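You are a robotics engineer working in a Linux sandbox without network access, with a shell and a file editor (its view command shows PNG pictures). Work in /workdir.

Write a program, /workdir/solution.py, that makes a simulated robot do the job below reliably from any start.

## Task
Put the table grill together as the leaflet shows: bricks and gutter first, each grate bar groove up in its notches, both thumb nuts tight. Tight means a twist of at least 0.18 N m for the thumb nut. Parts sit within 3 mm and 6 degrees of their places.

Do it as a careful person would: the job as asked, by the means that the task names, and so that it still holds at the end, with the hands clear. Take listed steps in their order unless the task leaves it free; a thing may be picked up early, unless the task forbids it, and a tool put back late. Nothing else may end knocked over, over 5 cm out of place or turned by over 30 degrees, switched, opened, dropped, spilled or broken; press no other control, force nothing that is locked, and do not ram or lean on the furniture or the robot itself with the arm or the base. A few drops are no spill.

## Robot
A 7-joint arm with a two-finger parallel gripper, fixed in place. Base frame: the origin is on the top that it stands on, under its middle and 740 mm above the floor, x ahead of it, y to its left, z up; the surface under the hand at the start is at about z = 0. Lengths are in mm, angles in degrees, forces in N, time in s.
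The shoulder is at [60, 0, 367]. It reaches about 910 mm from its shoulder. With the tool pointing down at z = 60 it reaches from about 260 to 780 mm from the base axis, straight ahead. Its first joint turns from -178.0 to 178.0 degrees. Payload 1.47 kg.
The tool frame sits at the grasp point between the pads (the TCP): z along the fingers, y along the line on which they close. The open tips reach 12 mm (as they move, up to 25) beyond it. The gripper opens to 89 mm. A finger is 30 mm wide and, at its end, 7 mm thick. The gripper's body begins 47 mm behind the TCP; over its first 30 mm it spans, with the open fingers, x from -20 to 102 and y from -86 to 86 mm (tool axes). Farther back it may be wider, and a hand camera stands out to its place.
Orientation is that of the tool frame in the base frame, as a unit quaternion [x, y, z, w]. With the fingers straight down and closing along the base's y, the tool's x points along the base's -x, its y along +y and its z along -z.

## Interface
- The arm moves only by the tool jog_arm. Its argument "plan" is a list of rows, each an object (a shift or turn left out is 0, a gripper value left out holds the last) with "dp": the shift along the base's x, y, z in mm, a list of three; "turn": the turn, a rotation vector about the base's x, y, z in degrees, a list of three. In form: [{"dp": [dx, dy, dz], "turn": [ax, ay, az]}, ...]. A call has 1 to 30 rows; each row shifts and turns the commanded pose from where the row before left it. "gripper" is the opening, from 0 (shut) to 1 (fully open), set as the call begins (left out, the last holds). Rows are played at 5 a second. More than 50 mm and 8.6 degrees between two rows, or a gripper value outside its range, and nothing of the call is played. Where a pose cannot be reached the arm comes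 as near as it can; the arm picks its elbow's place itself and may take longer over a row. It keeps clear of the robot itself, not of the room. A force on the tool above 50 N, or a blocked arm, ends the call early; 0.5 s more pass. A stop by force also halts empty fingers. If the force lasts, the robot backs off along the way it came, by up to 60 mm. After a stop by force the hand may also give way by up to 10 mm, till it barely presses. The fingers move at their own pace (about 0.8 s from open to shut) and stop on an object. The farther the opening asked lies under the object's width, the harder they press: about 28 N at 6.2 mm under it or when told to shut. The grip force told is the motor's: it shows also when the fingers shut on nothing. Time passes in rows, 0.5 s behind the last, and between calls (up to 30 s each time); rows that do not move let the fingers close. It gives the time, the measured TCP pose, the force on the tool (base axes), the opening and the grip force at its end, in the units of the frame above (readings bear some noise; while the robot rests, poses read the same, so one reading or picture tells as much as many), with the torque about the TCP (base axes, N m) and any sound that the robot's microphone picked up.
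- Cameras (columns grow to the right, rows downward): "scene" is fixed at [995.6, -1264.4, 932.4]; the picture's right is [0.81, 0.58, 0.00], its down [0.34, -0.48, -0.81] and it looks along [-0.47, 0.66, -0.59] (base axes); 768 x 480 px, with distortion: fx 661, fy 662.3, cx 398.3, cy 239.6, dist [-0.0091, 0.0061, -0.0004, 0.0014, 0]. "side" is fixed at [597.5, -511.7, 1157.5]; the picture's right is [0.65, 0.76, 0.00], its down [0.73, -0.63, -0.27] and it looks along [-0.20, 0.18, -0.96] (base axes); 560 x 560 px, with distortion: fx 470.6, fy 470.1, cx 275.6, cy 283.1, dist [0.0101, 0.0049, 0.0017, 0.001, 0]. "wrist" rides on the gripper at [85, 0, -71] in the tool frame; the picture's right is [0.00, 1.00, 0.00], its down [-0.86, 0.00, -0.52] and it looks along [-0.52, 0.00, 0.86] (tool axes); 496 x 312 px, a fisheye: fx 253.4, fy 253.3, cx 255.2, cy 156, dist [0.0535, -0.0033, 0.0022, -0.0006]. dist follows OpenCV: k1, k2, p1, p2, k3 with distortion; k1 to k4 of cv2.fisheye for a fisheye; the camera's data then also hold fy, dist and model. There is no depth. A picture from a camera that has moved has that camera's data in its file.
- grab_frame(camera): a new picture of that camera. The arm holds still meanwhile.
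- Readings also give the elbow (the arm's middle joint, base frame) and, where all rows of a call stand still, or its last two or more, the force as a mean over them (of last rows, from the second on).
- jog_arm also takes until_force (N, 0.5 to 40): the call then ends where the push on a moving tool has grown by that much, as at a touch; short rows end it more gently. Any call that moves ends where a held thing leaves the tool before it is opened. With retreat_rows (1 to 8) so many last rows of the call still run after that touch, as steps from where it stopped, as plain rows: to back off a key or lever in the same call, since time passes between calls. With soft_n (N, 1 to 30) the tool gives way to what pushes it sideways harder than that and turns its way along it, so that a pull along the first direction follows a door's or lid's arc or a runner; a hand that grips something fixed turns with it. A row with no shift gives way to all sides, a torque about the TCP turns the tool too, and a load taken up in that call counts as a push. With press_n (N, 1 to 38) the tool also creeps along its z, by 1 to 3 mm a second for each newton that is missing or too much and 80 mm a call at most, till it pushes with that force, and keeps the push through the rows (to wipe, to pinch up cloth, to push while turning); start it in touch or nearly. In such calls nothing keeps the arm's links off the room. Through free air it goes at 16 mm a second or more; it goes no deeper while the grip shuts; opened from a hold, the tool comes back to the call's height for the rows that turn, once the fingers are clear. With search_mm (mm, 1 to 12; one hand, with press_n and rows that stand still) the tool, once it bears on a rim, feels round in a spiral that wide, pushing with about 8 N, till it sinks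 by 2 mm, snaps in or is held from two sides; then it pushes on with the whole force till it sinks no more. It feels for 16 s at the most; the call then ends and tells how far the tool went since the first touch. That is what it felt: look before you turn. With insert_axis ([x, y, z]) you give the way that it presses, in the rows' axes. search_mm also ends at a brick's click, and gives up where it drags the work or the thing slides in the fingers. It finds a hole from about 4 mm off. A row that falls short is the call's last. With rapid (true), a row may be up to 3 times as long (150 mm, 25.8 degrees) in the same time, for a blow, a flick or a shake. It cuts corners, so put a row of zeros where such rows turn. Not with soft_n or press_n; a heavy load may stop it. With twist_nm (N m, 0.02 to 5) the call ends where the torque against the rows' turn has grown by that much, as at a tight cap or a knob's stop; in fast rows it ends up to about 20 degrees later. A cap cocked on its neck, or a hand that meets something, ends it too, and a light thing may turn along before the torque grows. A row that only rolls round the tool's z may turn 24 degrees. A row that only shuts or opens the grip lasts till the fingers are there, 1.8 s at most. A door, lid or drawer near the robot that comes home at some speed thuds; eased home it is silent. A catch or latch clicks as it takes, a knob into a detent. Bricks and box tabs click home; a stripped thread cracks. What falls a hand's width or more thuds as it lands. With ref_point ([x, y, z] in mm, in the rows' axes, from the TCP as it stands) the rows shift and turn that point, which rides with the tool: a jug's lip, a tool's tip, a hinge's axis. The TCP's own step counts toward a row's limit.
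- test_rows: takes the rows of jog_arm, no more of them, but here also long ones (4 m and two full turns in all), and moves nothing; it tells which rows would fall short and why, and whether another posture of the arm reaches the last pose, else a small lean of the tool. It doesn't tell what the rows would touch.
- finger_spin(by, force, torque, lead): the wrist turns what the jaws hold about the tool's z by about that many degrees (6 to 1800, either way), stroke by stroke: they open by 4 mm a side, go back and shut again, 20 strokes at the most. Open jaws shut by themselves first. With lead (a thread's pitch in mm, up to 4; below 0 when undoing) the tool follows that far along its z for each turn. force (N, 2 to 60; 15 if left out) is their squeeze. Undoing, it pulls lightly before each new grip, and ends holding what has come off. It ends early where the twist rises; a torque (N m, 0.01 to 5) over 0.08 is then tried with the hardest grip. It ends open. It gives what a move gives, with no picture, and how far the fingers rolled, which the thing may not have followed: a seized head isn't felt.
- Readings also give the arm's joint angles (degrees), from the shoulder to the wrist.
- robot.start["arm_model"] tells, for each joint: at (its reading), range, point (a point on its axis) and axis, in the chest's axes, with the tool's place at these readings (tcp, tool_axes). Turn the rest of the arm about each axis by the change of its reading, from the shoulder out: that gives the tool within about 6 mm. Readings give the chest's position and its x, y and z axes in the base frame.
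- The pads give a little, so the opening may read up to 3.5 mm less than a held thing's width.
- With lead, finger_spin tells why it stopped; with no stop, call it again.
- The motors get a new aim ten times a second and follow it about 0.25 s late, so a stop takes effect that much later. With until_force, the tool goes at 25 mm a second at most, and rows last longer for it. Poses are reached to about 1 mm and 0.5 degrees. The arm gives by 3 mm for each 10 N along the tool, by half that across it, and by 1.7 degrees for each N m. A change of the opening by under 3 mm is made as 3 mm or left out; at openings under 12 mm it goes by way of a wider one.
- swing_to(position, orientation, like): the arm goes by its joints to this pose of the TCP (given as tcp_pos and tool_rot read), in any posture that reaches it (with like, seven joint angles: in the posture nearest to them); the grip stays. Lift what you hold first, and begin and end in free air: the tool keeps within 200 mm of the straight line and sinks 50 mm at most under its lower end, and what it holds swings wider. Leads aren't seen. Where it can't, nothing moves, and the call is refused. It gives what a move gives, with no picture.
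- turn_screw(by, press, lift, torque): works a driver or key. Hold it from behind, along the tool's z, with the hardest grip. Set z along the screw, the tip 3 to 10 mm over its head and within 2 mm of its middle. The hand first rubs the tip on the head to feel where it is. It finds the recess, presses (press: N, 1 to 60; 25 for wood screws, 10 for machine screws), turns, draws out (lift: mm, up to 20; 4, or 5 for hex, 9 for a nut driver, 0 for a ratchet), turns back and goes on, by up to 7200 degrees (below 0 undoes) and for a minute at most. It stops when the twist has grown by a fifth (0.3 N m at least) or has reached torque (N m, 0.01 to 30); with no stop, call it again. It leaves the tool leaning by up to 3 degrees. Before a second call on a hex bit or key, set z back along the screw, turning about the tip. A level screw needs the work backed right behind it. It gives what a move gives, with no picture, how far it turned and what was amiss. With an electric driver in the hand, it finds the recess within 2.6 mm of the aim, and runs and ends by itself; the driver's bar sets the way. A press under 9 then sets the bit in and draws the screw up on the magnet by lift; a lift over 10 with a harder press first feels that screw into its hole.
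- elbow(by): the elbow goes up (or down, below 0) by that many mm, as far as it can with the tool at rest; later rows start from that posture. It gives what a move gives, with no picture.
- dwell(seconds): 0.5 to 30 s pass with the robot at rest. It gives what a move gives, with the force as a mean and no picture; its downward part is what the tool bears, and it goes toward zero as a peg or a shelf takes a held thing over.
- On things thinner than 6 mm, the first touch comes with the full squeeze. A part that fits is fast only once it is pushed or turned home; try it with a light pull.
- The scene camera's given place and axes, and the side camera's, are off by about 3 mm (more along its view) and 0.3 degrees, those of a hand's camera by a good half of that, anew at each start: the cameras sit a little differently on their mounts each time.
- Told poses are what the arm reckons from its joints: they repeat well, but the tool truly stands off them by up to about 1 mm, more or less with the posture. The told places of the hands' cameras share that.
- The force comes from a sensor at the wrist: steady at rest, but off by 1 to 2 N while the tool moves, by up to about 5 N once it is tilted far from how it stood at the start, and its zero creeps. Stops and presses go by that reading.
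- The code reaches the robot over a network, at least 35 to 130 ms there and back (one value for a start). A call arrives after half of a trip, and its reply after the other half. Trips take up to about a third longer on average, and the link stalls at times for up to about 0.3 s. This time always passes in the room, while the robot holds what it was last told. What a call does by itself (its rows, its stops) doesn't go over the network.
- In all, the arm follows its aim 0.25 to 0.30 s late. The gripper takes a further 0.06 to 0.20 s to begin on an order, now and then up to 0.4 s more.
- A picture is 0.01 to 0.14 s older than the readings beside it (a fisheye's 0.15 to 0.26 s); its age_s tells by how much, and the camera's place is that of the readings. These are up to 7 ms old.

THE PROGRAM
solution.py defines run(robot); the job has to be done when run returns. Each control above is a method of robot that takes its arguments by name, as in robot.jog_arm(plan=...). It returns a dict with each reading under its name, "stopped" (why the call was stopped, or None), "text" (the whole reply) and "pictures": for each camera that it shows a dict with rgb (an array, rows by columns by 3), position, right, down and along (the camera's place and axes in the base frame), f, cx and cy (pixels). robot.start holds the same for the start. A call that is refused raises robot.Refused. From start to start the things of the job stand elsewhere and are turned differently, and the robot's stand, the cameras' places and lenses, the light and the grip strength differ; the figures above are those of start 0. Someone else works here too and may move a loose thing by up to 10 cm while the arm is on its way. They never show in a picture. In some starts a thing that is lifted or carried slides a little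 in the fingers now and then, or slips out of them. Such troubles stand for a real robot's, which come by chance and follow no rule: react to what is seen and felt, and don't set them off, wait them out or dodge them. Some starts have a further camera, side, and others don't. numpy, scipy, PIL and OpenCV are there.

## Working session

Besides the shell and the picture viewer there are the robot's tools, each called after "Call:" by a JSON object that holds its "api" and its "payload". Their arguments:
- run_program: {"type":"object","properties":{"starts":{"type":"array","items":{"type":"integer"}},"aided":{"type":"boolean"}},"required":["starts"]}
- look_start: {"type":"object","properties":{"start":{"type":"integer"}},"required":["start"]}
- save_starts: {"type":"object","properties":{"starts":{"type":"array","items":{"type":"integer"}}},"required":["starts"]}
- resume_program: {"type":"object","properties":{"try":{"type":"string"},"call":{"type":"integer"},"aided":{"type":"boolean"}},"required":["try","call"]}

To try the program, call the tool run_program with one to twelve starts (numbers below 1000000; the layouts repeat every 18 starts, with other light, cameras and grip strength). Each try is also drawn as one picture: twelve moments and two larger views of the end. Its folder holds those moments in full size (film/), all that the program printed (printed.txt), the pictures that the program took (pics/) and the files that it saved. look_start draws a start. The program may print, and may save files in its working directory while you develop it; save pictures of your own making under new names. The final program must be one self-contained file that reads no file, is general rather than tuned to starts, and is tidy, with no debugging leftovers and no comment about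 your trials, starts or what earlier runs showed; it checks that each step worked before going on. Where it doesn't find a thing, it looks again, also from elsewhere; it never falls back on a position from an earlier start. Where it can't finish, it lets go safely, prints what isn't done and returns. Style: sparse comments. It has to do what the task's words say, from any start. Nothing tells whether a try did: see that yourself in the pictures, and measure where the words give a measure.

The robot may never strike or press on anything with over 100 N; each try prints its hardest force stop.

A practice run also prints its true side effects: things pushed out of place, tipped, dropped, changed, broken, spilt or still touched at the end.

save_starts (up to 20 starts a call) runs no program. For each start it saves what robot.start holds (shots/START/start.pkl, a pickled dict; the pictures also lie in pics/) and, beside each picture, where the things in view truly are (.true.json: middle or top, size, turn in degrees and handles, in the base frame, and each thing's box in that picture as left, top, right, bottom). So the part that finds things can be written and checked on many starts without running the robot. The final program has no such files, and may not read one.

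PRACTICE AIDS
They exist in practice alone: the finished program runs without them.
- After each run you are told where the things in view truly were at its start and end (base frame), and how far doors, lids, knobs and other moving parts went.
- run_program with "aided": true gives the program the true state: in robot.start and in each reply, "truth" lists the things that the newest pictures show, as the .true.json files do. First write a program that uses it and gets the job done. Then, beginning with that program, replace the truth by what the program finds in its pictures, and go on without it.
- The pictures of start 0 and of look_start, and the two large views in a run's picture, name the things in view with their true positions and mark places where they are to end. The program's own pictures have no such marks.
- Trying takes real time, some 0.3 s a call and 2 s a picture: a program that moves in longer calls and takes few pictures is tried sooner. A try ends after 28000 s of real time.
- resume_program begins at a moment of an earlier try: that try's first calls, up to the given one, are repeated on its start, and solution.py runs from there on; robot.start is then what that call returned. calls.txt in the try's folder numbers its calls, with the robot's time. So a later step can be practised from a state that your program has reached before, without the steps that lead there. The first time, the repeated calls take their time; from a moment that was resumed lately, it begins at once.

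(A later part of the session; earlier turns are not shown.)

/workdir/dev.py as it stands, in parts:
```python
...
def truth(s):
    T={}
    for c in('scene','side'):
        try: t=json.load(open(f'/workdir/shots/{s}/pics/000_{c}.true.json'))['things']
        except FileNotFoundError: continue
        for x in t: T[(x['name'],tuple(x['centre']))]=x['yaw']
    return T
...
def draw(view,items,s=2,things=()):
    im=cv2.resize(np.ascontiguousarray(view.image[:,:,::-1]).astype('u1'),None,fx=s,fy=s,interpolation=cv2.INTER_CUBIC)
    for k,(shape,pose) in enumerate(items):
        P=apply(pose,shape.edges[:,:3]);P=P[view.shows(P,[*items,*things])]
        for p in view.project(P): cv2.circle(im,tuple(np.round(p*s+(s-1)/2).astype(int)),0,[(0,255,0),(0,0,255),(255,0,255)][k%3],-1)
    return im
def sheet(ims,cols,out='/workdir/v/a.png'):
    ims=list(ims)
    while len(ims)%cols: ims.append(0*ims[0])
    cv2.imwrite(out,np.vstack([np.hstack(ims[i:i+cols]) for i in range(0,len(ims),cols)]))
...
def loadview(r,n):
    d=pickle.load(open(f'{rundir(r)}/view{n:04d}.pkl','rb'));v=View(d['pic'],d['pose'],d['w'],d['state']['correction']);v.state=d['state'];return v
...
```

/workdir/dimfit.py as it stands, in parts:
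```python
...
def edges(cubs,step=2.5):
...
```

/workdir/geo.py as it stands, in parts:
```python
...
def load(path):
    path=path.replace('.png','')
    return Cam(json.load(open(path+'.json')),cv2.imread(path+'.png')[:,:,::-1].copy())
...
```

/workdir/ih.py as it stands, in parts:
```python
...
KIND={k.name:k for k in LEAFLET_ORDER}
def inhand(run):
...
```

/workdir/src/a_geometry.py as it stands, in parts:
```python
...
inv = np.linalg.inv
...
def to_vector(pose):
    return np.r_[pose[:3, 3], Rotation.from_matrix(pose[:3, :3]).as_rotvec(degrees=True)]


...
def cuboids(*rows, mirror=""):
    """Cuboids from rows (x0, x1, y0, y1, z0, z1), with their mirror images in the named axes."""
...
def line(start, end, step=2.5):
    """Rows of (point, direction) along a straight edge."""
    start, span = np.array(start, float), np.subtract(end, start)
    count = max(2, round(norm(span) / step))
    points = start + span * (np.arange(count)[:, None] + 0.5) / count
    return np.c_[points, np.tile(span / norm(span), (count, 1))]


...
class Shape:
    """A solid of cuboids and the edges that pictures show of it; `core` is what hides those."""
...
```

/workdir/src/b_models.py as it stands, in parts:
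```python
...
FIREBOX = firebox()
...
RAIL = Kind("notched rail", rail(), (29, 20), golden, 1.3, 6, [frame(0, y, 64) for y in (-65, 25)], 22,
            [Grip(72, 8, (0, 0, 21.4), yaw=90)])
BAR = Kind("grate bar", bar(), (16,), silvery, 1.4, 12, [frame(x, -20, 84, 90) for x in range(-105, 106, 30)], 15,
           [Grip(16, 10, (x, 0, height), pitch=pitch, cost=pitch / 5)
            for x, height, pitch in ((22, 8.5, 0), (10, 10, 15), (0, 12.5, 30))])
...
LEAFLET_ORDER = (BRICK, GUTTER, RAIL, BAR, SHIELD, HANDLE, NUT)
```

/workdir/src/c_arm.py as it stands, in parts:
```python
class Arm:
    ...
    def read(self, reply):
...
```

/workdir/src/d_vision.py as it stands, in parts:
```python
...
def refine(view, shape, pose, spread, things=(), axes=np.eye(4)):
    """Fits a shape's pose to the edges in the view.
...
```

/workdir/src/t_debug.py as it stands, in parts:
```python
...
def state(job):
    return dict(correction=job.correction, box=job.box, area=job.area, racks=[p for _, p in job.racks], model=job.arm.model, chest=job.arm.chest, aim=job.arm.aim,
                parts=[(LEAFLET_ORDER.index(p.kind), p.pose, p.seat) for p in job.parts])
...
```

```bash
cd /workdir; grep -h "until_force': 3" runs/020_start4/log.txt | sed -n '4,7p;19,24p' | sed 's/joints allow.*\] stopped in/ /' | cut -c1-330; grep -h "until_force': 3" runs/020_start3/log.txt | tail -4 | sed 's/joints allow.*\] stopped in/ /' | cut -c1-330
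```

```text
    #92 t=149.4 jog_arm 10 {'until_force': 3} p=[418.3, -252.1, 89.5] w=2.7/25.4 F=[0.1, 0.4, 0.2] M=[0.07, 0.04, -0.01] stopped in row 6: the force on the tool chang   row 6=the force on the tool changed by as much as was asked; the commanded pose now lies on the row's line, as far along as the tool got
    #98 t=156.0 jog_arm 10 {'until_force': 3} p=[418.2, -252.2, 89.4] w=2.7/25.2 F=[-0.1, 0.3, 0.3] M=[0.08, 0.01, 0.02] stopped in row 6: the force on the tool chang   row 6=the force on the tool changed by as much as was asked; the commanded pose now lies on the row's line, as far along as the tool got
    #104 t=162.2 jog_arm 10 {'until_force': 3} p=[417.3, -251.0, 91.2] w=2.7/24.9 F=[0.1, 0.0, 0.0] M=[0.06, 0.02, 0.01] stopped in row 5: the force on the tool chang   row 5=the force on the tool changed by as much as was asked; the commanded pose now lies on the row's line, as far along as the tool got
    #110 t=168.4 jog_arm 10 {'until_force': 3} p=[419.0, -252.8, 92.8] w=2.7/24.9 F=[0.1, 0.1, 0.1] M=[-0.17, 0.02, -0.02] stopped in row 5: the force on the tool chang   row 5=the force on the tool changed by as much as was asked; the commanded pose now lies on the row's line, as far along as the tool got
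    #286 t=415.3 jog_arm 12 {'until_force': 3} p=[334.2, -249.1, 116.8] w=15.9/27.7 F=[-0.1, -0.1, 0.7] M=[-0.03, -0.04, 0.01] stopped in row 12: the force on the tool chan   row 12=the force on the tool changed by as much as was asked; the commanded pose now lies on the row's line, as far along as the tool got
    #308 t=443.6 jog_arm 12 {'until_force': 3} p=[330.9, -218.7, 116.8] w=15.9/28.3 F=[0.2, 0.1, 0.9] M=[-0.03, 0.05, 0.02] stopped in row 12: the force on the tool chan   row 12=the force on the tool changed by as much as was asked; the commanded pose now lies on the row's line, as far along as the tool got
    #330 t=473.1 jog_arm 12 {'until_force': 3} p=[328.6, -188.8, 118.3] w=15.9/28.3 F=[-0.2, 0.0, 1.0] M=[0.01, -0.03, 0.02] stopped in row 12: the force on the tool chan   row 12=the force on the tool changed by as much as was asked; the commanded pose now lies on the row's line, as far along as the tool got
    #348 t=495.7 jog_arm 22 {'until_force': 3} p=[210.0, -334.2, 192.0] w=8.1/27.7 F=[-0.2, 0.2, -0.7] M=[-0.15, -0.02, 0.02] stopped in row 7: the force on the tool chang   row 7=the force on the tool changed by as much as was asked; the commanded pose now lies on the row's line, as far along as the tool got
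    #354 t=501.8 jog_arm 22 {'until_force': 3} p=[210.5, -334.9, 191.5] w=8.1/27.8 F=[-0.2, 0.3, -0.9] M=[-0.13, -0.04, 0.02] stopped in row 7: the force on the tool chang   row 7=the force on the tool changed by as much as was asked; the commanded pose now lies on the row's line, as far along as the tool got
    #360 t=507.1 jog_arm 22 {'until_force': 3} p=[208.7, -334.0, 199.7] w=8.1/28.0 F=[-0.2, 0.2, -1.3] M=[-0.09, -0.04, 0.01] stopped in row 3: the force on the tool chang   row 3=the force on the tool changed by as much as was asked; the commanded pose now lies on the row's line, as far along as the tool got
    #141 t=204.3 jog_arm 15 {'until_force': 3} p=[286.6, -359.6, 125.5] w=72.3/27.6 F=[-0.1, -0.2, -1.8] M=[-0.03, -0.06, -0.03] stopped in row 5: the force on the tool chang   row 5=the force on the tool changed by as much as was asked; the commanded pose now lies on the row's line, as far along as the tool got
    #147 t=209.8 jog_arm 15 {'until_force': 3} p=[289.4, -360.9, 129.2] w=73.0/27.8 F=[0.2, 0.8, -2.7] M=[-0.01, 0.0, 0.01] stopped in row 2: the force on the tool chang   row 2=the force on the tool changed by as much as was asked; the commanded pose now lies on the row's line, as far along as the tool got
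    #153 t=216.2 jog_arm 15 {'until_force': 3} p=[289.6, -360.2, 122.1] w=73.0/27.8 F=[-0.3, 0.4, -1.4] M=[-0.23, -0.01, -0.02] stopped in row 8: the force on the tool chang   row 8=the force on the tool changed by as much as was asked; the commanded pose now lies on the row's line, as far along as the tool got
    #159 t=222.3 jog_arm 15 {'until_force': 3} p=[288.1, -361.0, 122.4] w=73.0/27.9 F=[-0.7, 1.5, -1.9] M=[-0.16, -0.05, -0.05] stopped in row 7: the force on the tool chang   row 7=the force on the tool changed by as much as was asked; the commanded pose now lies on the row's line, as far along as the tool got
```

```bash
cd /workdir; cat > t.py <<'E'
exec(open('/workdir/ih.py').read().split("if __name__=='__main__':\n    D=")[0])
import collections,copy
D=inhand('020')
RIM=copy.copy(FIREBOX);RIM.edges=FIREBOX.edges[FIREBOX.edges[:,2]>40]
ims=[]
for d,n,name,held,t,first,cz in D:
    if name!='grate bar': continue
    v=loadview(d,n);box=pickle.load(open(sorted(glob.glob(d+'/state*'))[0],'rb'))['box']
    things=[(LEAFLET_ORDER[k].shape,box@q) for k,p,q in v.state['parts'] if q is not None and k!=2]+[(KIND[name].shape,v.tool@held)]
    box,sh=refine(v,RIM,box,(.5,.5,0,0,0,.2),things)
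    o=[];it=[]
    for seat in RAIL.seats:
        p,sh=refine(v,RAIL.shape,box@seat,(0.8,0.6,0,0,0,0.3),things+[(FIREBOX,box)]);o+=[to_vector(inv(box@seat)@p)[[0,1,5]],round(sh,2)];it.append((RAIL.shape,p))
    print(d[-2:],n,first,*o)
    if n in(184,199,292,253) and first: ims.append(draw(v,it,2,things+[(FIREBOX,box)]))
sheet(ims[:4],2)
E
rm -f v/a.png; python t.py
```

```text
10 165 True [-0.1  -0.68  0.21] 0.87 [ 0.05 -0.26 -0.09] 0.78
10 183 True [-0.13 -0.18  0.27] 0.74 [0.2  0.53 0.01] 0.84
10 201 True [ 0.19 -0.02  0.19] 0.77 [ 0.25  0.81 -0.01] 0.85
10 223 True [ 0.23 -0.17  0.14] 0.69 [0.33 0.14 0.06] 0.72
10 249 True [ 0.4   0.06 -0.09] 0.63 [0.44 0.7  0.24] 0.82
10 255 False [ 0.42 -0.08  0.12] 0.72 [0.25 0.6  0.35] 0.8
10 261 False [0.6  0.   0.07] 0.68 [0.2  0.54 0.23] 0.85
10 267 False [0.61 0.01 0.08] 0.67 [0.46 0.68 0.12] 0.75
10 273 False [ 0.52 -0.13  0.26] 0.66 [0.67 0.52 0.28] 0.83
10 279 False [0.63 0.   0.06] 0.67 [0.38 0.75 0.24] 0.79
t2 184 True [ 0.   -0.61 -0.13] 0.8 [ 0.21 -0.23  0.24] 0.81
t2 202 True [-0.2  -0.91 -0.01] 0.86 [ 0.23 -0.3  -0.18] 0.75
t2 220 True [-0.54 -0.32 -0.07] 0.73 [-0.61 -0.14 -0.14] 0.87
t2 238 True [-0.3  -0.92 -0.07] 0.87 [-0.26 -0.55 -0.17] 0.74
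t2 256 True [-0.2  -0.04 -0.17] 0.69 [-0.09 -0.16  0.03] 0.82
t2 274 True [ 0.22 -0.01 -0.22] 0.64 [ 0.19 -0.07 -0.04] 0.83
t2 292 True [ 0.08 -0.34 -0.13] 0.72 [ 0.47 -0.49  0.03] 0.63
t2 310 True [ 0.37  0.22 -0.11] 0.65 [ 0.46 -0.21  0.02] 0.91
t4 186 True [-0.14 -0.54 -0.06] 0.75 [-0.19  0.89  0.08] 0.69
t4 204 True [-0.14 -0.52 -0.  ] 0.77 [-0.17  0.82  0.27] 0.69
t4 222 True [-0.7  -0.41  0.1 ] 0.75 [-0.25 -0.05 -0.34] 0.65
t4 240 True [-0.69 -0.17 -0.11] 0.69 [-0.46  0.18 -0.23] 0.82
t4 262 True [-0.33  0.08 -0.31] 0.66 [-0.21  0.11 -0.  ] 0.8
t4 284 True [-0.47  0.2  -0.28] 0.69 [-0.04 -0.07 -0.17] 0.81
t4 306 True [-0.1   0.38 -0.42] 0.63 [-0.01 -0.09  0.02] 0.81
t4 328 True [-0.25  0.44 -0.26] 0.6 [ 0.17  0.29 -0.01] 0.82
t5 199 True [-0.21 -0.46  0.05] 0.89 [ 0.32 -0.08  0.29] 0.72
t5 217 True [ 0.31 -0.34 -0.  ] 0.88 [0.15 0.11 0.05] 0.64
t5 235 True [-0.06 -0.21  0.24] 0.8 [-0.07  0.07  0.01] 0.83
t5 253 True [ 0.3  -0.97  0.06] 0.89 [-0.12 -0.01 -0.2 ] 0.79
t5 271 True [-0.18  0.02  0.05] 0.8 [0.22 0.05 0.03] 0.86
t5 293 True [ 0.23 -0.77 -0.  ] 0.9 [ 0.07 -0.26 -0.1 ] 0.76
t5 311 True [-0.05 -0.1   0.03] 0.68 [ 0.24 -0.06 -0.16] 0.94
t5 333 True [ 0.62 -0.77  0.11] 0.93 [ 0.03 -0.3   0.02] 0.72
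t9 156 True [-0.17  0.34  0.11] 0.83 [-0.15  0.51 -0.25] 0.9
t9 174 True [0.06 0.3  0.19] 0.78 [-0.32  0.64 -0.07] 0.88
t9 192 True [-0.74  0.29  0.12] 0.78 [-0.17  0.42  0.05] 0.92
t9 210 True [-0.55 -0.03  0.19] 0.73 [-0.82 -0.07 -0.05] 0.75
t9 228 True [-0.48  0.52 -0.06] 0.7 [0.22 0.73 0.13] 0.82
t9 246 True [-0.31  0.37 -0.09] 0.74 [-0.    0.55  0.19] 0.86
t9 264 True [ 0.12 -0.18  0.08] 0.77 [ 0.27 -0.5   0.13] 0.68
t9 282 True [-0.15  0.58 -0.04] 0.62 [ 0.4   0.11 -0.  ] 0.86
```

```bash
cd /workdir; grep -H PREP runs/020_*/log.txt | cut -c5-; grep -B28 PREP runs/020_start1/log.txt | grep -v "^    #" | cut -c1-150; grep -B60 PREP runs/020_start5/log.txt | grep -v "^    #" | cut -c1-150
```

```text
/020_start1/log.txt:PREPARED call 39 [ 1.91 -0.3   3.6   0.    0.07 -0.13] [0, 1, 0, 0, 1, 0, 0]
/020_start10/log.txt:PREPARED call 39 [-0.38 -1.33 -1.5   0.07  0.08  0.02] [0, 0, 0, 0, 1, 0, 0]
/020_start11/log.txt:PREPARED call 30 [ 0.06 -0.81  3.92 -0.12  0.13  0.11] [0, 0, 0, 0, 0, 0, 0]
/020_start12/log.txt:PREPARED call 24 [ 0.11  0.74  0.14  0.03 -0.04 -0.16] [0, 0, 0, 0, 0, 0, 0]
/020_start2/log.txt:PREPARED call 24 [-0.86  0.15  0.36 -0.21  0.04 -0.05] [0, 0, 0, 0, 0, 0, 0]
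/020_start3/log.txt:PREPARED call 30 [-0.14 -0.23  0.99 -0.17  0.24 -0.  ] [0, 0, 0, 0, 0, 0, 0]
/020_start4/log.txt:PREPARED call 24 [-1.64 -0.67  1.88  0.09  0.01 -0.17] [0, 0, 0, 0, 0, 0, 0]
/020_start5/log.txt:PREPARED call 24 [ 0.33  0.76  1.85 -0.1   0.18 -0.13] [0, 0, 0, 0, 0, 0, 0]
/020_start6/log.txt:PREPARED call 24 [ 0.93 -0.83 -1.   -0.    0.06  0.12] [0, 0, 0, 0, 0, 0, 0]
/020_start7/log.txt:PREPARED call 30 [ 1.25  0.79  1.46 -0.05 -0.08  0.15] [0, 0, 0, 0, 0, 0, 0]
/020_start8/log.txt:PREPARED call 24 [ 0.3   1.13 -3.43 -0.04 -0.12 -0.01] [0, 0, 0, 0, 0, 0, 0]
/020_start9/log.txt:PREPARED call 24 [-0.72 -0.3  -0.24 -0.05 -0.19  0.06] [0, 0, 0, 0, 0, 0, 0]
  refine wind shield share 0.34 change [-0.33 -1.02 -0.   -0.   -0.   -1.22] at [ 119.88 -709.21    6.  ] 8.73
  refine wind shield share 0.17 change [ 0.7   1.01  0.   -0.   -0.    1.52] at [ 352.45 -736.06    6.  ] -11.11
  slide -0.25
  refine wind shield share 0.21 change [ 0.73  0.13  0.   -0.    0.    1.16] at [ 352.94 -736.03    6.  ] -9.95
  refine wind shield share 0.11 change [ 2.5  -0.66 -0.    0.    0.   -0.72] at [ 161.84 -634.08    6.  ] -13.35
  slide -0.25
  refine wind shield share 0.11 change [ 0.27 -0.14  0.    0.    0.   -0.08] at [ 161.83 -634.22    6.  ] -13.43
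  refine wind shield share 0.07 change [-1.31  0.88  0.   -0.    0.    0.45] at [ 170.26 -621.98    6.  ] -1.13
  slide 0.00
  refine wind shield share 0.07 change [-0.02  0.07  0.   -0.    0.    0.06] at [ 170.24 -621.9     6.  ] -1.07
  refine wind shield share 0.12 change [-0.21 -0.75 -0.    0.    0.   -0.14] at [ 349.42 -615.66    6.  ] 6.18
  slide -0.25
  refine wind shield share 0.12 change [ 0.21  0.07 -0.    0.    0.    0.05] at [ 349.37 -615.6     6.  ] 6.23
  refine wind shield share 0.21 change [ 0.31  0.37  0.   -0.    0.    0.5 ] at [ 235.69 -700.43    6.  ] 22.61
  slide -2.50
  refine wind shield share 0.22 change [ 0.31  0.17  0.   -0.    0.    0.3 ] at [ 233.6  -701.12    6.  ] 22.90
  refine wind shield share 0.16 change [ 3.01 -0.5   0.    0.    0.    0.57] at [ 270.5  -665.64    6.  ] -4.17
  slide -0.25
  refine wind shield share 0.14 change [ 0.24 -0.02  0.    0.    0.   -0.02] at [ 270.49 -665.65    6.  ] -4.18
  refine wind shield share 0.23 change [ 0.29 -1.86 -0.   -0.   -0.    2.3 ] at [ 171.88 -648.74    6.  ] 3.87
  slide 0.25
  refine wind shield share 0.22 change [-0.15  0.03 -0.   -0.   -0.    0.03] at [ 171.98 -648.71    6.  ] 3.91
  refine wind shield share 0.09 change [ 0.78  1.36  0.    0.   -0.    1.67] at [ 350.29 -633.51    6.  ] 3.25
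  slide -0.25
  refine wind shield share 0.10 change [ 0.21  0.15  0.    0.   -0.    0.09] at [ 350.24 -633.36    6.  ] 3.34
  refine wind shield share 0.18 change [-0.08  1.93  0.   -0.    0.   -1.32] at [ 241.41 -608.96    6.  ] 0.26
  slide -0.25
  refine wind shield share 0.17 change [ 0.22  0.15  0.   -0.    0.    0.08] at [ 241.38 -608.82    6.  ] 0.34
PREPARED call 39 [ 1.91 -0.3   3.6   0.    0.07 -0.13] [0, 1, 0, 0, 1, 0, 0]
  search fat gutter [1.32 0.88]
  refine fat gutter share 0.79 change [-0.49  0.38 -0.    0.   -0.    0.05] at [302.55 105.1   -0.  ] 7.20
  slide -0.25
  refine fat gutter share 0.78 change [ 0.21  0.   -0.    0.   -0.    0.  ] at [302.51 105.09  -0.  ] 7.20
  refine fat gutter share 0.77 change [-4.98 -1.07 -0.    0.   -0.    0.29] at [270.24  39.22  -0.  ] 6.01
  slide 0.25
  refine fat gutter share 0.75 change [-0.17 -0.   -0.    0.   -0.    0.01] at [270.32  39.23  -0.  ] 6.02
  search notched rail [0.95 0.94 0.45 0.45 0.43 0.43 0.42 0.42 0.4  0.38 0.38 0.37]
  refine notched rail share 0.84 change [-0.49  0.14 -0.    0.   -0.   -0.51] at [306.58 -17.13   6.  ] 5.74
  refine notched rail share 0.83 change [-1.31 -0.63 -0.   -0.   -0.   -0.25] at [311.85 -61.98   6.  ] 6.00
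  refine notched rail share 0.51 change [ 1.84 -0.71  0.   -0.    0.   -0.24] at [341.01 -53.64   6.  ] 8.51
  refine notched rail share 0.37 change [ 1.07 -2.88 -0.   -0.   -0.    0.05] at [428.16 131.9    6.  ] 0.05
  refine notched rail share 0.57 change [-2.8   4.93 -0.    0.   -0.   -2.08] at [277.56 -20.77   6.  ] 6.67
  refine notched rail share 0.32 change [-0.15 -1.84  0.   -0.    0.   -0.55] at [404.9  188.95   6.  ] -1.80
  refine notched rail share 0.45 change [-0.82  0.28 -0.    0.    0.   -0.33] at [290.24  90.95   6.  ] 7.17
  refine notched rail share 0.48 change [-2.46 -1.09 -0.   -0.   -0.    0.23] at [276.7  -16.46   6.  ] 3.98
  refine notched rail share 0.51 change [1.17 0.76 0.   0.   0.   0.4 ] at [342.2  -62.38   6.  ] 4.15
  refine notched rail share 0.36 change [ 0.25  0.18  0.   -0.    0.   -0.3 ] at [291.31  84.99   6.  ] 7.20
  refine notched rail share 0.65 change [ 4.73  0.69 -0.   -0.    0.    0.86] at [277.74  45.89   6.  ] 5.86
  refine notched rail share 0.36 change [-2.39 -1.7   0.    0.   -0.    2.37] at [368.81 126.92   6.  ] 6.12
  LOOK 24 aim error [-0.39 -0.07  0.49 -0.11 -0.25 -0.04]
  search grate bar [1.21 1.19 1.16 1.16 1.15 1.14 1.08 1.02 0.9  0.77 0.62 0.6 ]
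  refine grate bar share 0.85 change [ 1.39  0.14  0.    0.    0.   -0.31] at [ 294.34 -632.38   12.  ] 86.16
  slide -0.25
  refine grate bar share 0.84 change [ 0.21 -0.    0.    0.   -0.    0.  ] at [ 294.34 -632.41   12.  ] 86.16
  refine grate bar share 0.88 change [ 3.67  0.45  0.    0.    0.   -0.24] at [ 258.17 -630.08   12.  ] 86.23
  slide -0.00
  refine grate bar share 0.88 change [0.05 0.   0.   0.   0.   0.  ] at [ 258.17 -630.03   12.  ] 86.24
  refine grate bar share 0.80 change [-2.47 -0.03  0.   -0.    0.   -0.23] at [ 438.27 -642.24   12.  ] 86.24
  slide -0.25
  refine grate bar share 0.80 change [ 0.22 -0.01  0.   -0.    0.   -0.01] at [ 438.28 -642.27   12.  ] 86.22
  refine grate bar share 0.81 change [ 2.81  0.85 -0.    0.    0.   -0.28] at [ 329.72 -634.92   12.  ] 86.20
  slide 0.00
  refine grate bar share 0.80 change [ 0.08 -0.01 -0.    0.    0.   -0.  ] at [ 329.73 -634.84   12.  ] 86.19
  refine grate bar share 0.90 change [-0.35 -1.76 -0.   -0.    0.   -0.06] at [ 474.12 -644.23   12.  ] 86.41
  slide -0.25
  refine grate bar share 0.90 change [ 0.19 -0.01 -0.   -0.    0.   -0.  ] at [ 474.13 -644.29   12.  ] 86.41
  refine grate bar share 0.81 change [-1.73 -0.41  0.    0.    0.   -0.33] at [ 402.7  -639.52   12.  ] 86.14
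  slide -0.50
  refine grate bar share 0.81 change [ 0.42 -0.01  0.    0.    0.   -0.01] at [ 402.7 -639.6   12. ] 86.13
  refine grate bar share 0.95 change [-1.19  0.    0.    0.    0.   -0.3 ] at [ 366.32 -636.96   12.  ] 86.17
  slide -0.25
  refine grate bar share 0.96 change [ 0.19  0.01 -0.    0.    0.   -0.  ] at [ 366.31 -637.02   12.  ] 86.17
  refine grate bar share 0.92 change [ 2.13  0.09 -0.    0.   -0.   -0.23] at [ 222.44 -627.64   12.  ] 86.24
  slide -0.25
  refine grate bar share 0.91 change [ 0.22  0.   -0.    0.   -0.    0.  ] at [ 222.43 -627.67   12.  ] 86.24
  refine grate bar share 0.31 change [-0.39 -0.47  0.    0.   -0.   -0.1 ] at [ 586.86 -698.16   12.  ] 89.90
  slide -8.00
  refine grate bar share 0.31 change [ 0.02  0.    0.   -0.    0.    0.  ] at [ 586.85 -706.14   12.  ] 89.90
  refine grate bar share 0.37 change [-0.29  0.16 -0.   -0.   -0.    0.66] at [ 166.24 -572.06   12.  ] 90.66
  slide -0.25
  refine grate bar share 0.37 change [ 0.17  0.   -0.   -0.    0.    0.  ] at [ 166.23 -572.14   12.  ] 90.66
  refine grate bar share 0.32 change [-3.17 -1.13 -0.   -0.    0.   -0.32] at [ 487.33 -665.     12.  ] 86.15
  slide -4.25
  refine grate bar share 0.33 change [-0.48  0.04  0.    0.    0.   -0.04] at [ 486.97 -669.72   12.  ] 86.11
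  refine grate bar share 0.46 change [ 1.83  0.37 -0.    0.   -0.    0.4 ] at [ 242.6  -631.91   12.  ] 72.75
  slide 0.00
  refine grate bar share 0.46 change [ 0.25  0.68  0.   -0.   -0.    0.46] at [ 242.03 -631.47   12.  ] 73.21
PREPARED call 24 [ 0.33  0.76  1.85 -0.1   0.18 -0.13] [0, 0, 0, 0, 0, 0, 0]
```

```bash
cd /workdir; for s in 1 10; do awk '/PREP/{exit} /LOOK/{print $1,$2} /search (wind|fat)/{print} ' runs/020_start$s/log.txt | cut -c1-80 | tr '\n' ';'; echo; done; cat > t.py <<'E'
exec(open('/workdir/dev.py').read().split("if __name__")[0])
ims=[]
for s,n in((1,21),(1,27),(10,21),(10,27)):
    v=loadview(f'020_start{s}/',n);ims.append(draw(v,[],2))
sheet(ims,2)
for s in(1,10): print([(k,y) for k,y in truth(s).items() if 'sh' in k[0] or 'gut' in k[0]])
E
rm -f v/a.png; python t.py
```

```text
LOOK 3;LOOK 6;LOOK 9;LOOK 12;LOOK 15;LOOK 18;LOOK 21;  search wind shield [1.03 0.9  0.89 0.87 0.87 0.86 0.86 0.85 0.83 0.8  0.79 0.7;  search fat gutter [0.88];LOOK 24;LOOK 27;  search fat gutter [];  search wind shield [0.75];LOOK 30;  search fat gutter [0.86];  search wind shield [0.84 0.83 0.81 0.81 0.78 0.77 0.76];LOOK 33;  search fat gutter [];  search wind shield [0.92 0.91 0.91 0.9  0.9  0.89 0.89 0.89 0.86 0.81 0.81 0.8;LOOK 36;  search fat gutter [];  search wind shield [0.99 0.92 0.92 0.92 0.91 0.89 0.89 0.89 0.88 0.88 0.88 0.8;LOOK 39;  search fat gutter [];  search wind shield [1.   0.99 0.96 0.93 0.92 0.92 0.92 0.91 0.91 0.91 0.9  0.9;
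LOOK 3;LOOK 6;LOOK 9;LOOK 12;LOOK 15;LOOK 18;LOOK 21;  search wind shield [1.18 1.04 0.99 0.97 0.89 0.88 0.87 0.86 0.86 0.84 0.79 0.7;  search fat gutter [1.42];LOOK 24;LOOK 27;  search wind shield [0.8];LOOK 30;  search wind shield [0.81 0.78 0.77 0.76 0.76 0.75];LOOK 33;  search wind shield [0.93 0.92 0.89 0.86 0.84 0.82 0.82 0.78 0.78 0.77 0.77];LOOK 36;  search wind shield [0.98 0.98 0.98 0.97 0.97 0.97 0.96 0.95 0.94 0.94 0.94 0.9;LOOK 39;  search wind shield [0.96 0.95 0.94 0.94 0.94 0.94 0.93 0.93 0.93 0.92 0.92 0.9;Traceback (most recent call last):
  File "/workdir/t.py", line 4, in <module>
    v=loadview(f'020_start{s}/',n);ims.append(draw(v,[],2))
  File "<string>", line 27, in loadview
NotADirectoryError: [Errno 20] Not a directory: '/workdir/runs/020_start1/log.txt/view0021.pkl'
```

```bash
cd /workdir; sed -i "s#^def rundir(r):.*#def rundir(r): return r if r.startswith('/') else (glob.glob(f'/workdir/runs/{r}') or glob.glob(f'/workdir/runs/{r}*'))[0]#" dev.py; sed -i "s#020_start{s}/#020_start{s}#" t.py; rm -f v/a.png; python t.py; awk '/LOOK 21/{f=1} /LOOK 24/{exit} f' runs/020_start1/log.txt | grep -A3 "search wind\|search fat" | cut -c1-130;  awk '/LOOK 21/{f=1} /LOOK 24/{exit} f' runs/020_start10/log.txt | grep -A3 "search wind" | cut -c1-130
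```

```text
[(('fat gutter', (292.0, 111.0, 11.0)), 177.0), (('wind shield', (288.0, 20.0, 50.0)), 168.0)]
[(('fat gutter', (349.0, 110.0, 11.0)), 177.0), (('wind shield', (311.0, 31.0, 50.0)), 175.0)]
  search wind shield [1.03 0.9  0.89 0.87 0.87 0.86 0.86 0.85 0.83 0.8  0.79 0.78]
  refine wind shield share 0.63 change [-0.89 -2.1  -0.   -0.   -0.    0.72] at [286.9   19.81   6.  ] -11.91
  slide 0.25
  refine wind shield share 0.63 change [-0.2  -0.03 -0.   -0.   -0.    0.01] at [286.95  19.76   6.  ] -11.89
--
  search fat gutter [0.88]
  refine fat gutter share 0.66 change [-0.52  0.8  -0.    0.    0.   -0.3 ] at [291.75 110.49  -0.  ] -3.16
  slide -0.00
  refine fat gutter share 0.66 change [ 0.    0.01 -0.    0.    0.   -0.01] at [291.75 110.5   -0.  ] -3.17
  search wind shield [1.18 1.04 0.99 0.97 0.89 0.88 0.87 0.86 0.86 0.84 0.79 0.79]
  refine wind shield share 0.27 change [-0.57  1.84  0.   -0.   -0.    1.58] at [402.27  76.02   6.  ] -3.16
  slide 0.00
  refine wind shield share 0.27 change [-0.03  0.01  0.    0.    0.    0.01] at [402.24  76.02   6.  ] -3.15
```

View /workdir/v/a.png

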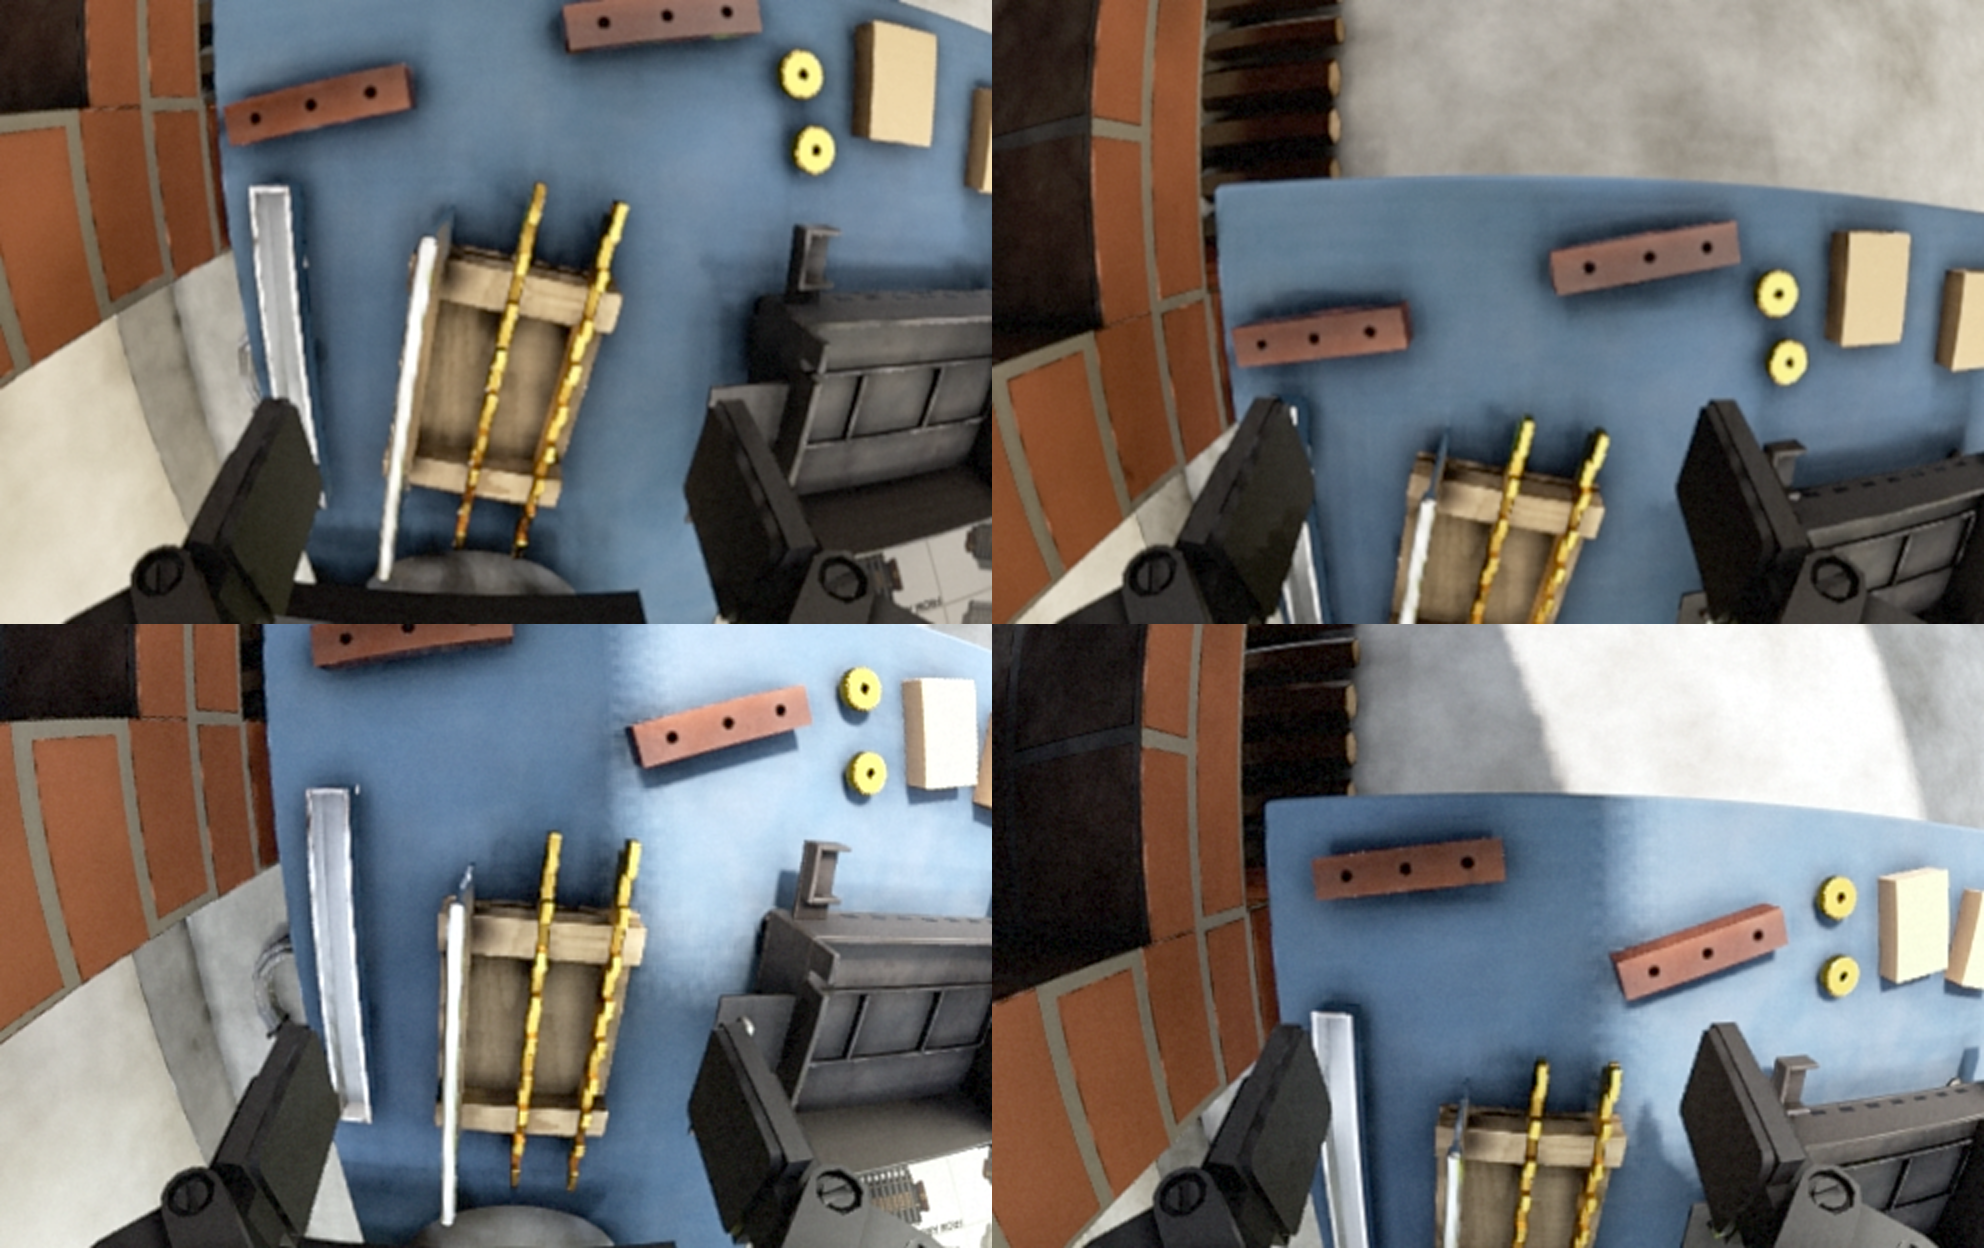

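```bash
cd /workdir; cat > t.py <<'E'
exec(open('/workdir/ih.py').read().split("if __name__=='__main__':\n    D=")[0])
D=inhand('020')
def bar2(bottom,hw=8):
    solid = cuboids((-95, 95, -8, 8, 0, 16), (-41, 41, -3, 3, -5, 0))
    core = cuboids((-95, 95, -8, 8, 0, 8), (-95, 95, 7, 8, 8, 16), mirror="y")
    rims=[line((-95,y,16),(95,y,16),4) for y in (-hw,hw)]
    grooves = [line((x, 0, 9), (x, y, 16), 1.5) for x in (-95, 95) for y in (-6.2, 6.2)]
    if bottom: grooves+=[line((x,-7,0),(x,7,0),1.5) for x in(-95,95)]
    return Shape(solid, np.vstack([*rims, *grooves]), core)
R=[];ims=[]
for d,n,name,held,t,first,cz in D:
    if 'bar' not in name or not first or t[3]>2: continue
    v=loadview(d,n);o=[t[0]]
    for shape in (BAR.shape,bar2(0),bar2(1)):
        p,sh=refine(v,shape,v.tool@held,(1,0.3,0.5,0.1,0.2,0.3),axes=inv(held));c=to_vector(inv(v.tool)@p@inv(held));o+=[c[0]]
    R.append(o+list(c[1:]))
    if len(R)%4==0: ims.append(np.vstack([draw(v,[(shape,p)],5)[200:420,1140:1420],draw(v,[(shape,p)],5)[1400:1560,1140:1420]]))
R=np.array(R);print(R.T.round(1));print(R.mean(0),R.std(0),np.corrcoef(R.T)[0]);sheet(ims,5)
E
rm -f v/a.png; python t.py
```

```text
[[ 0.4 -1.3 -0.  -1.   0.3  0.5  0.7  0.3  0.7  0.7  0.3  0.   0.7  0.6  0.3  0.3  0.1 -0.5  0.6 -0.8  1.4  0.3 -0.1  1.1  0.1 -0.2  0.8  0.9  1.   1.  -1.   0.1  0.1  0.3 -0.9  0.4]
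 [ 0.   0.9 -0.3  0.6 -1.  -0.5  1.   0.   0.2  0.8  0.4  0.4  0.7  0.  -0.6  0.2  0.4 -0.1  0.4  0.  -0.5 -0.6  0.1  0.1  0.2 -0.6  1.2  0.3  0.7  0.7 -0.9 -0.6 -0.  -0.4 -1.4  0.3]
 [ 0.   0.9 -0.3  0.6 -1.  -0.5  1.   0.   0.2  0.8  0.4  0.4  0.7  0.  -0.6  0.2  0.4 -0.1  0.4  0.  -0.5 -0.6  0.1  0.1  0.2 -0.6  1.2  0.3  0.7  0.7 -0.9 -0.6 -0.  -0.4 -1.4  0.3]
 [ 0.  -0.1 -0.3 -0.1 -1.  -0.5  1.1  0.   0.2  0.9  0.3  0.3  0.7  0.  -0.6  0.2  0.5 -0.1  0.5  0.1 -0.5 -0.6  0.1  0.1  0.3 -0.6  0.   0.2  0.8  0.7  0.9 -0.6  0.4 -0.4 -1.4  0.5]
 [ 0.   0.2  0.4  0.3 -0.1 -0.1 -0.  -0.1 -0.2 -0.1 -0.   0.  -0.2 -0.1 -0.1 -0.1 -0.   0.  -0.   0.   0.2  0.2  0.3  0.3  0.3  0.3  0.2  0.4  0.3  0.2  0.4  0.2  0.3  0.4  0.2  0.3]
 [-0.1  0.   0.   0.1 -0.1 -0.   0.1 -0.   0.   0.1 -0.1  0.  -0.1 -0.  -0.1 -0.   0.1 -0.1 -0.  -0.  -0.2 -0.2 -0.2 -0.2 -0.2 -0.2 -0.2 -0.2  0.1 -0.1  0.1  0.  -0.1 -0.1 -0.1 -0.1]
 [-0.  -0.  -0.  -0.  -0.   0.   0.   0.   0.   0.   0.  -0.   0.   0.   0.   0.   0.  -0.   0.  -0.  -0.  -0.  -0.  -0.  -0.  -0.  -0.  -0.  -0.  -0.  -0.  -0.  -0.  -0.  -0.  -0. ]
 [ 0.  -0.  -0.  -0.  -0.  -0.   0.   0.   0.   0.  -0.  -0.   0.   0.  -0.   0.   0.   0.   0.   0.  -0.  -0.   0.   0.   0.   0.   0.   0.   0.   0.  -0.  -0.   0.1  0.  -0.   0.1]
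 [ 0.1 -0.   0.1  0.2  0.1 -0.1  0.1 -0.  -0.1  0.  -0.1  0.  -0.1 -0.  -0.  -0.1 -0.  -0.  -0.1 -0.1  0.1  0.1  0.2  0.1  0.2  0.1  0.2  0.1  0.3  0.2  0.2  0.1  0.2  0.3  0.2  0.3]]
[ 0.23  0.06  0.06  0.05  0.12 -0.06 -0.    0.01  0.09] [0.62 0.59 0.59 0.55 0.19 0.1  0.01 0.03 0.12] [ 1.    0.26  0.26  0.23 -0.21 -0.28  0.13  0.29  0.03]
```

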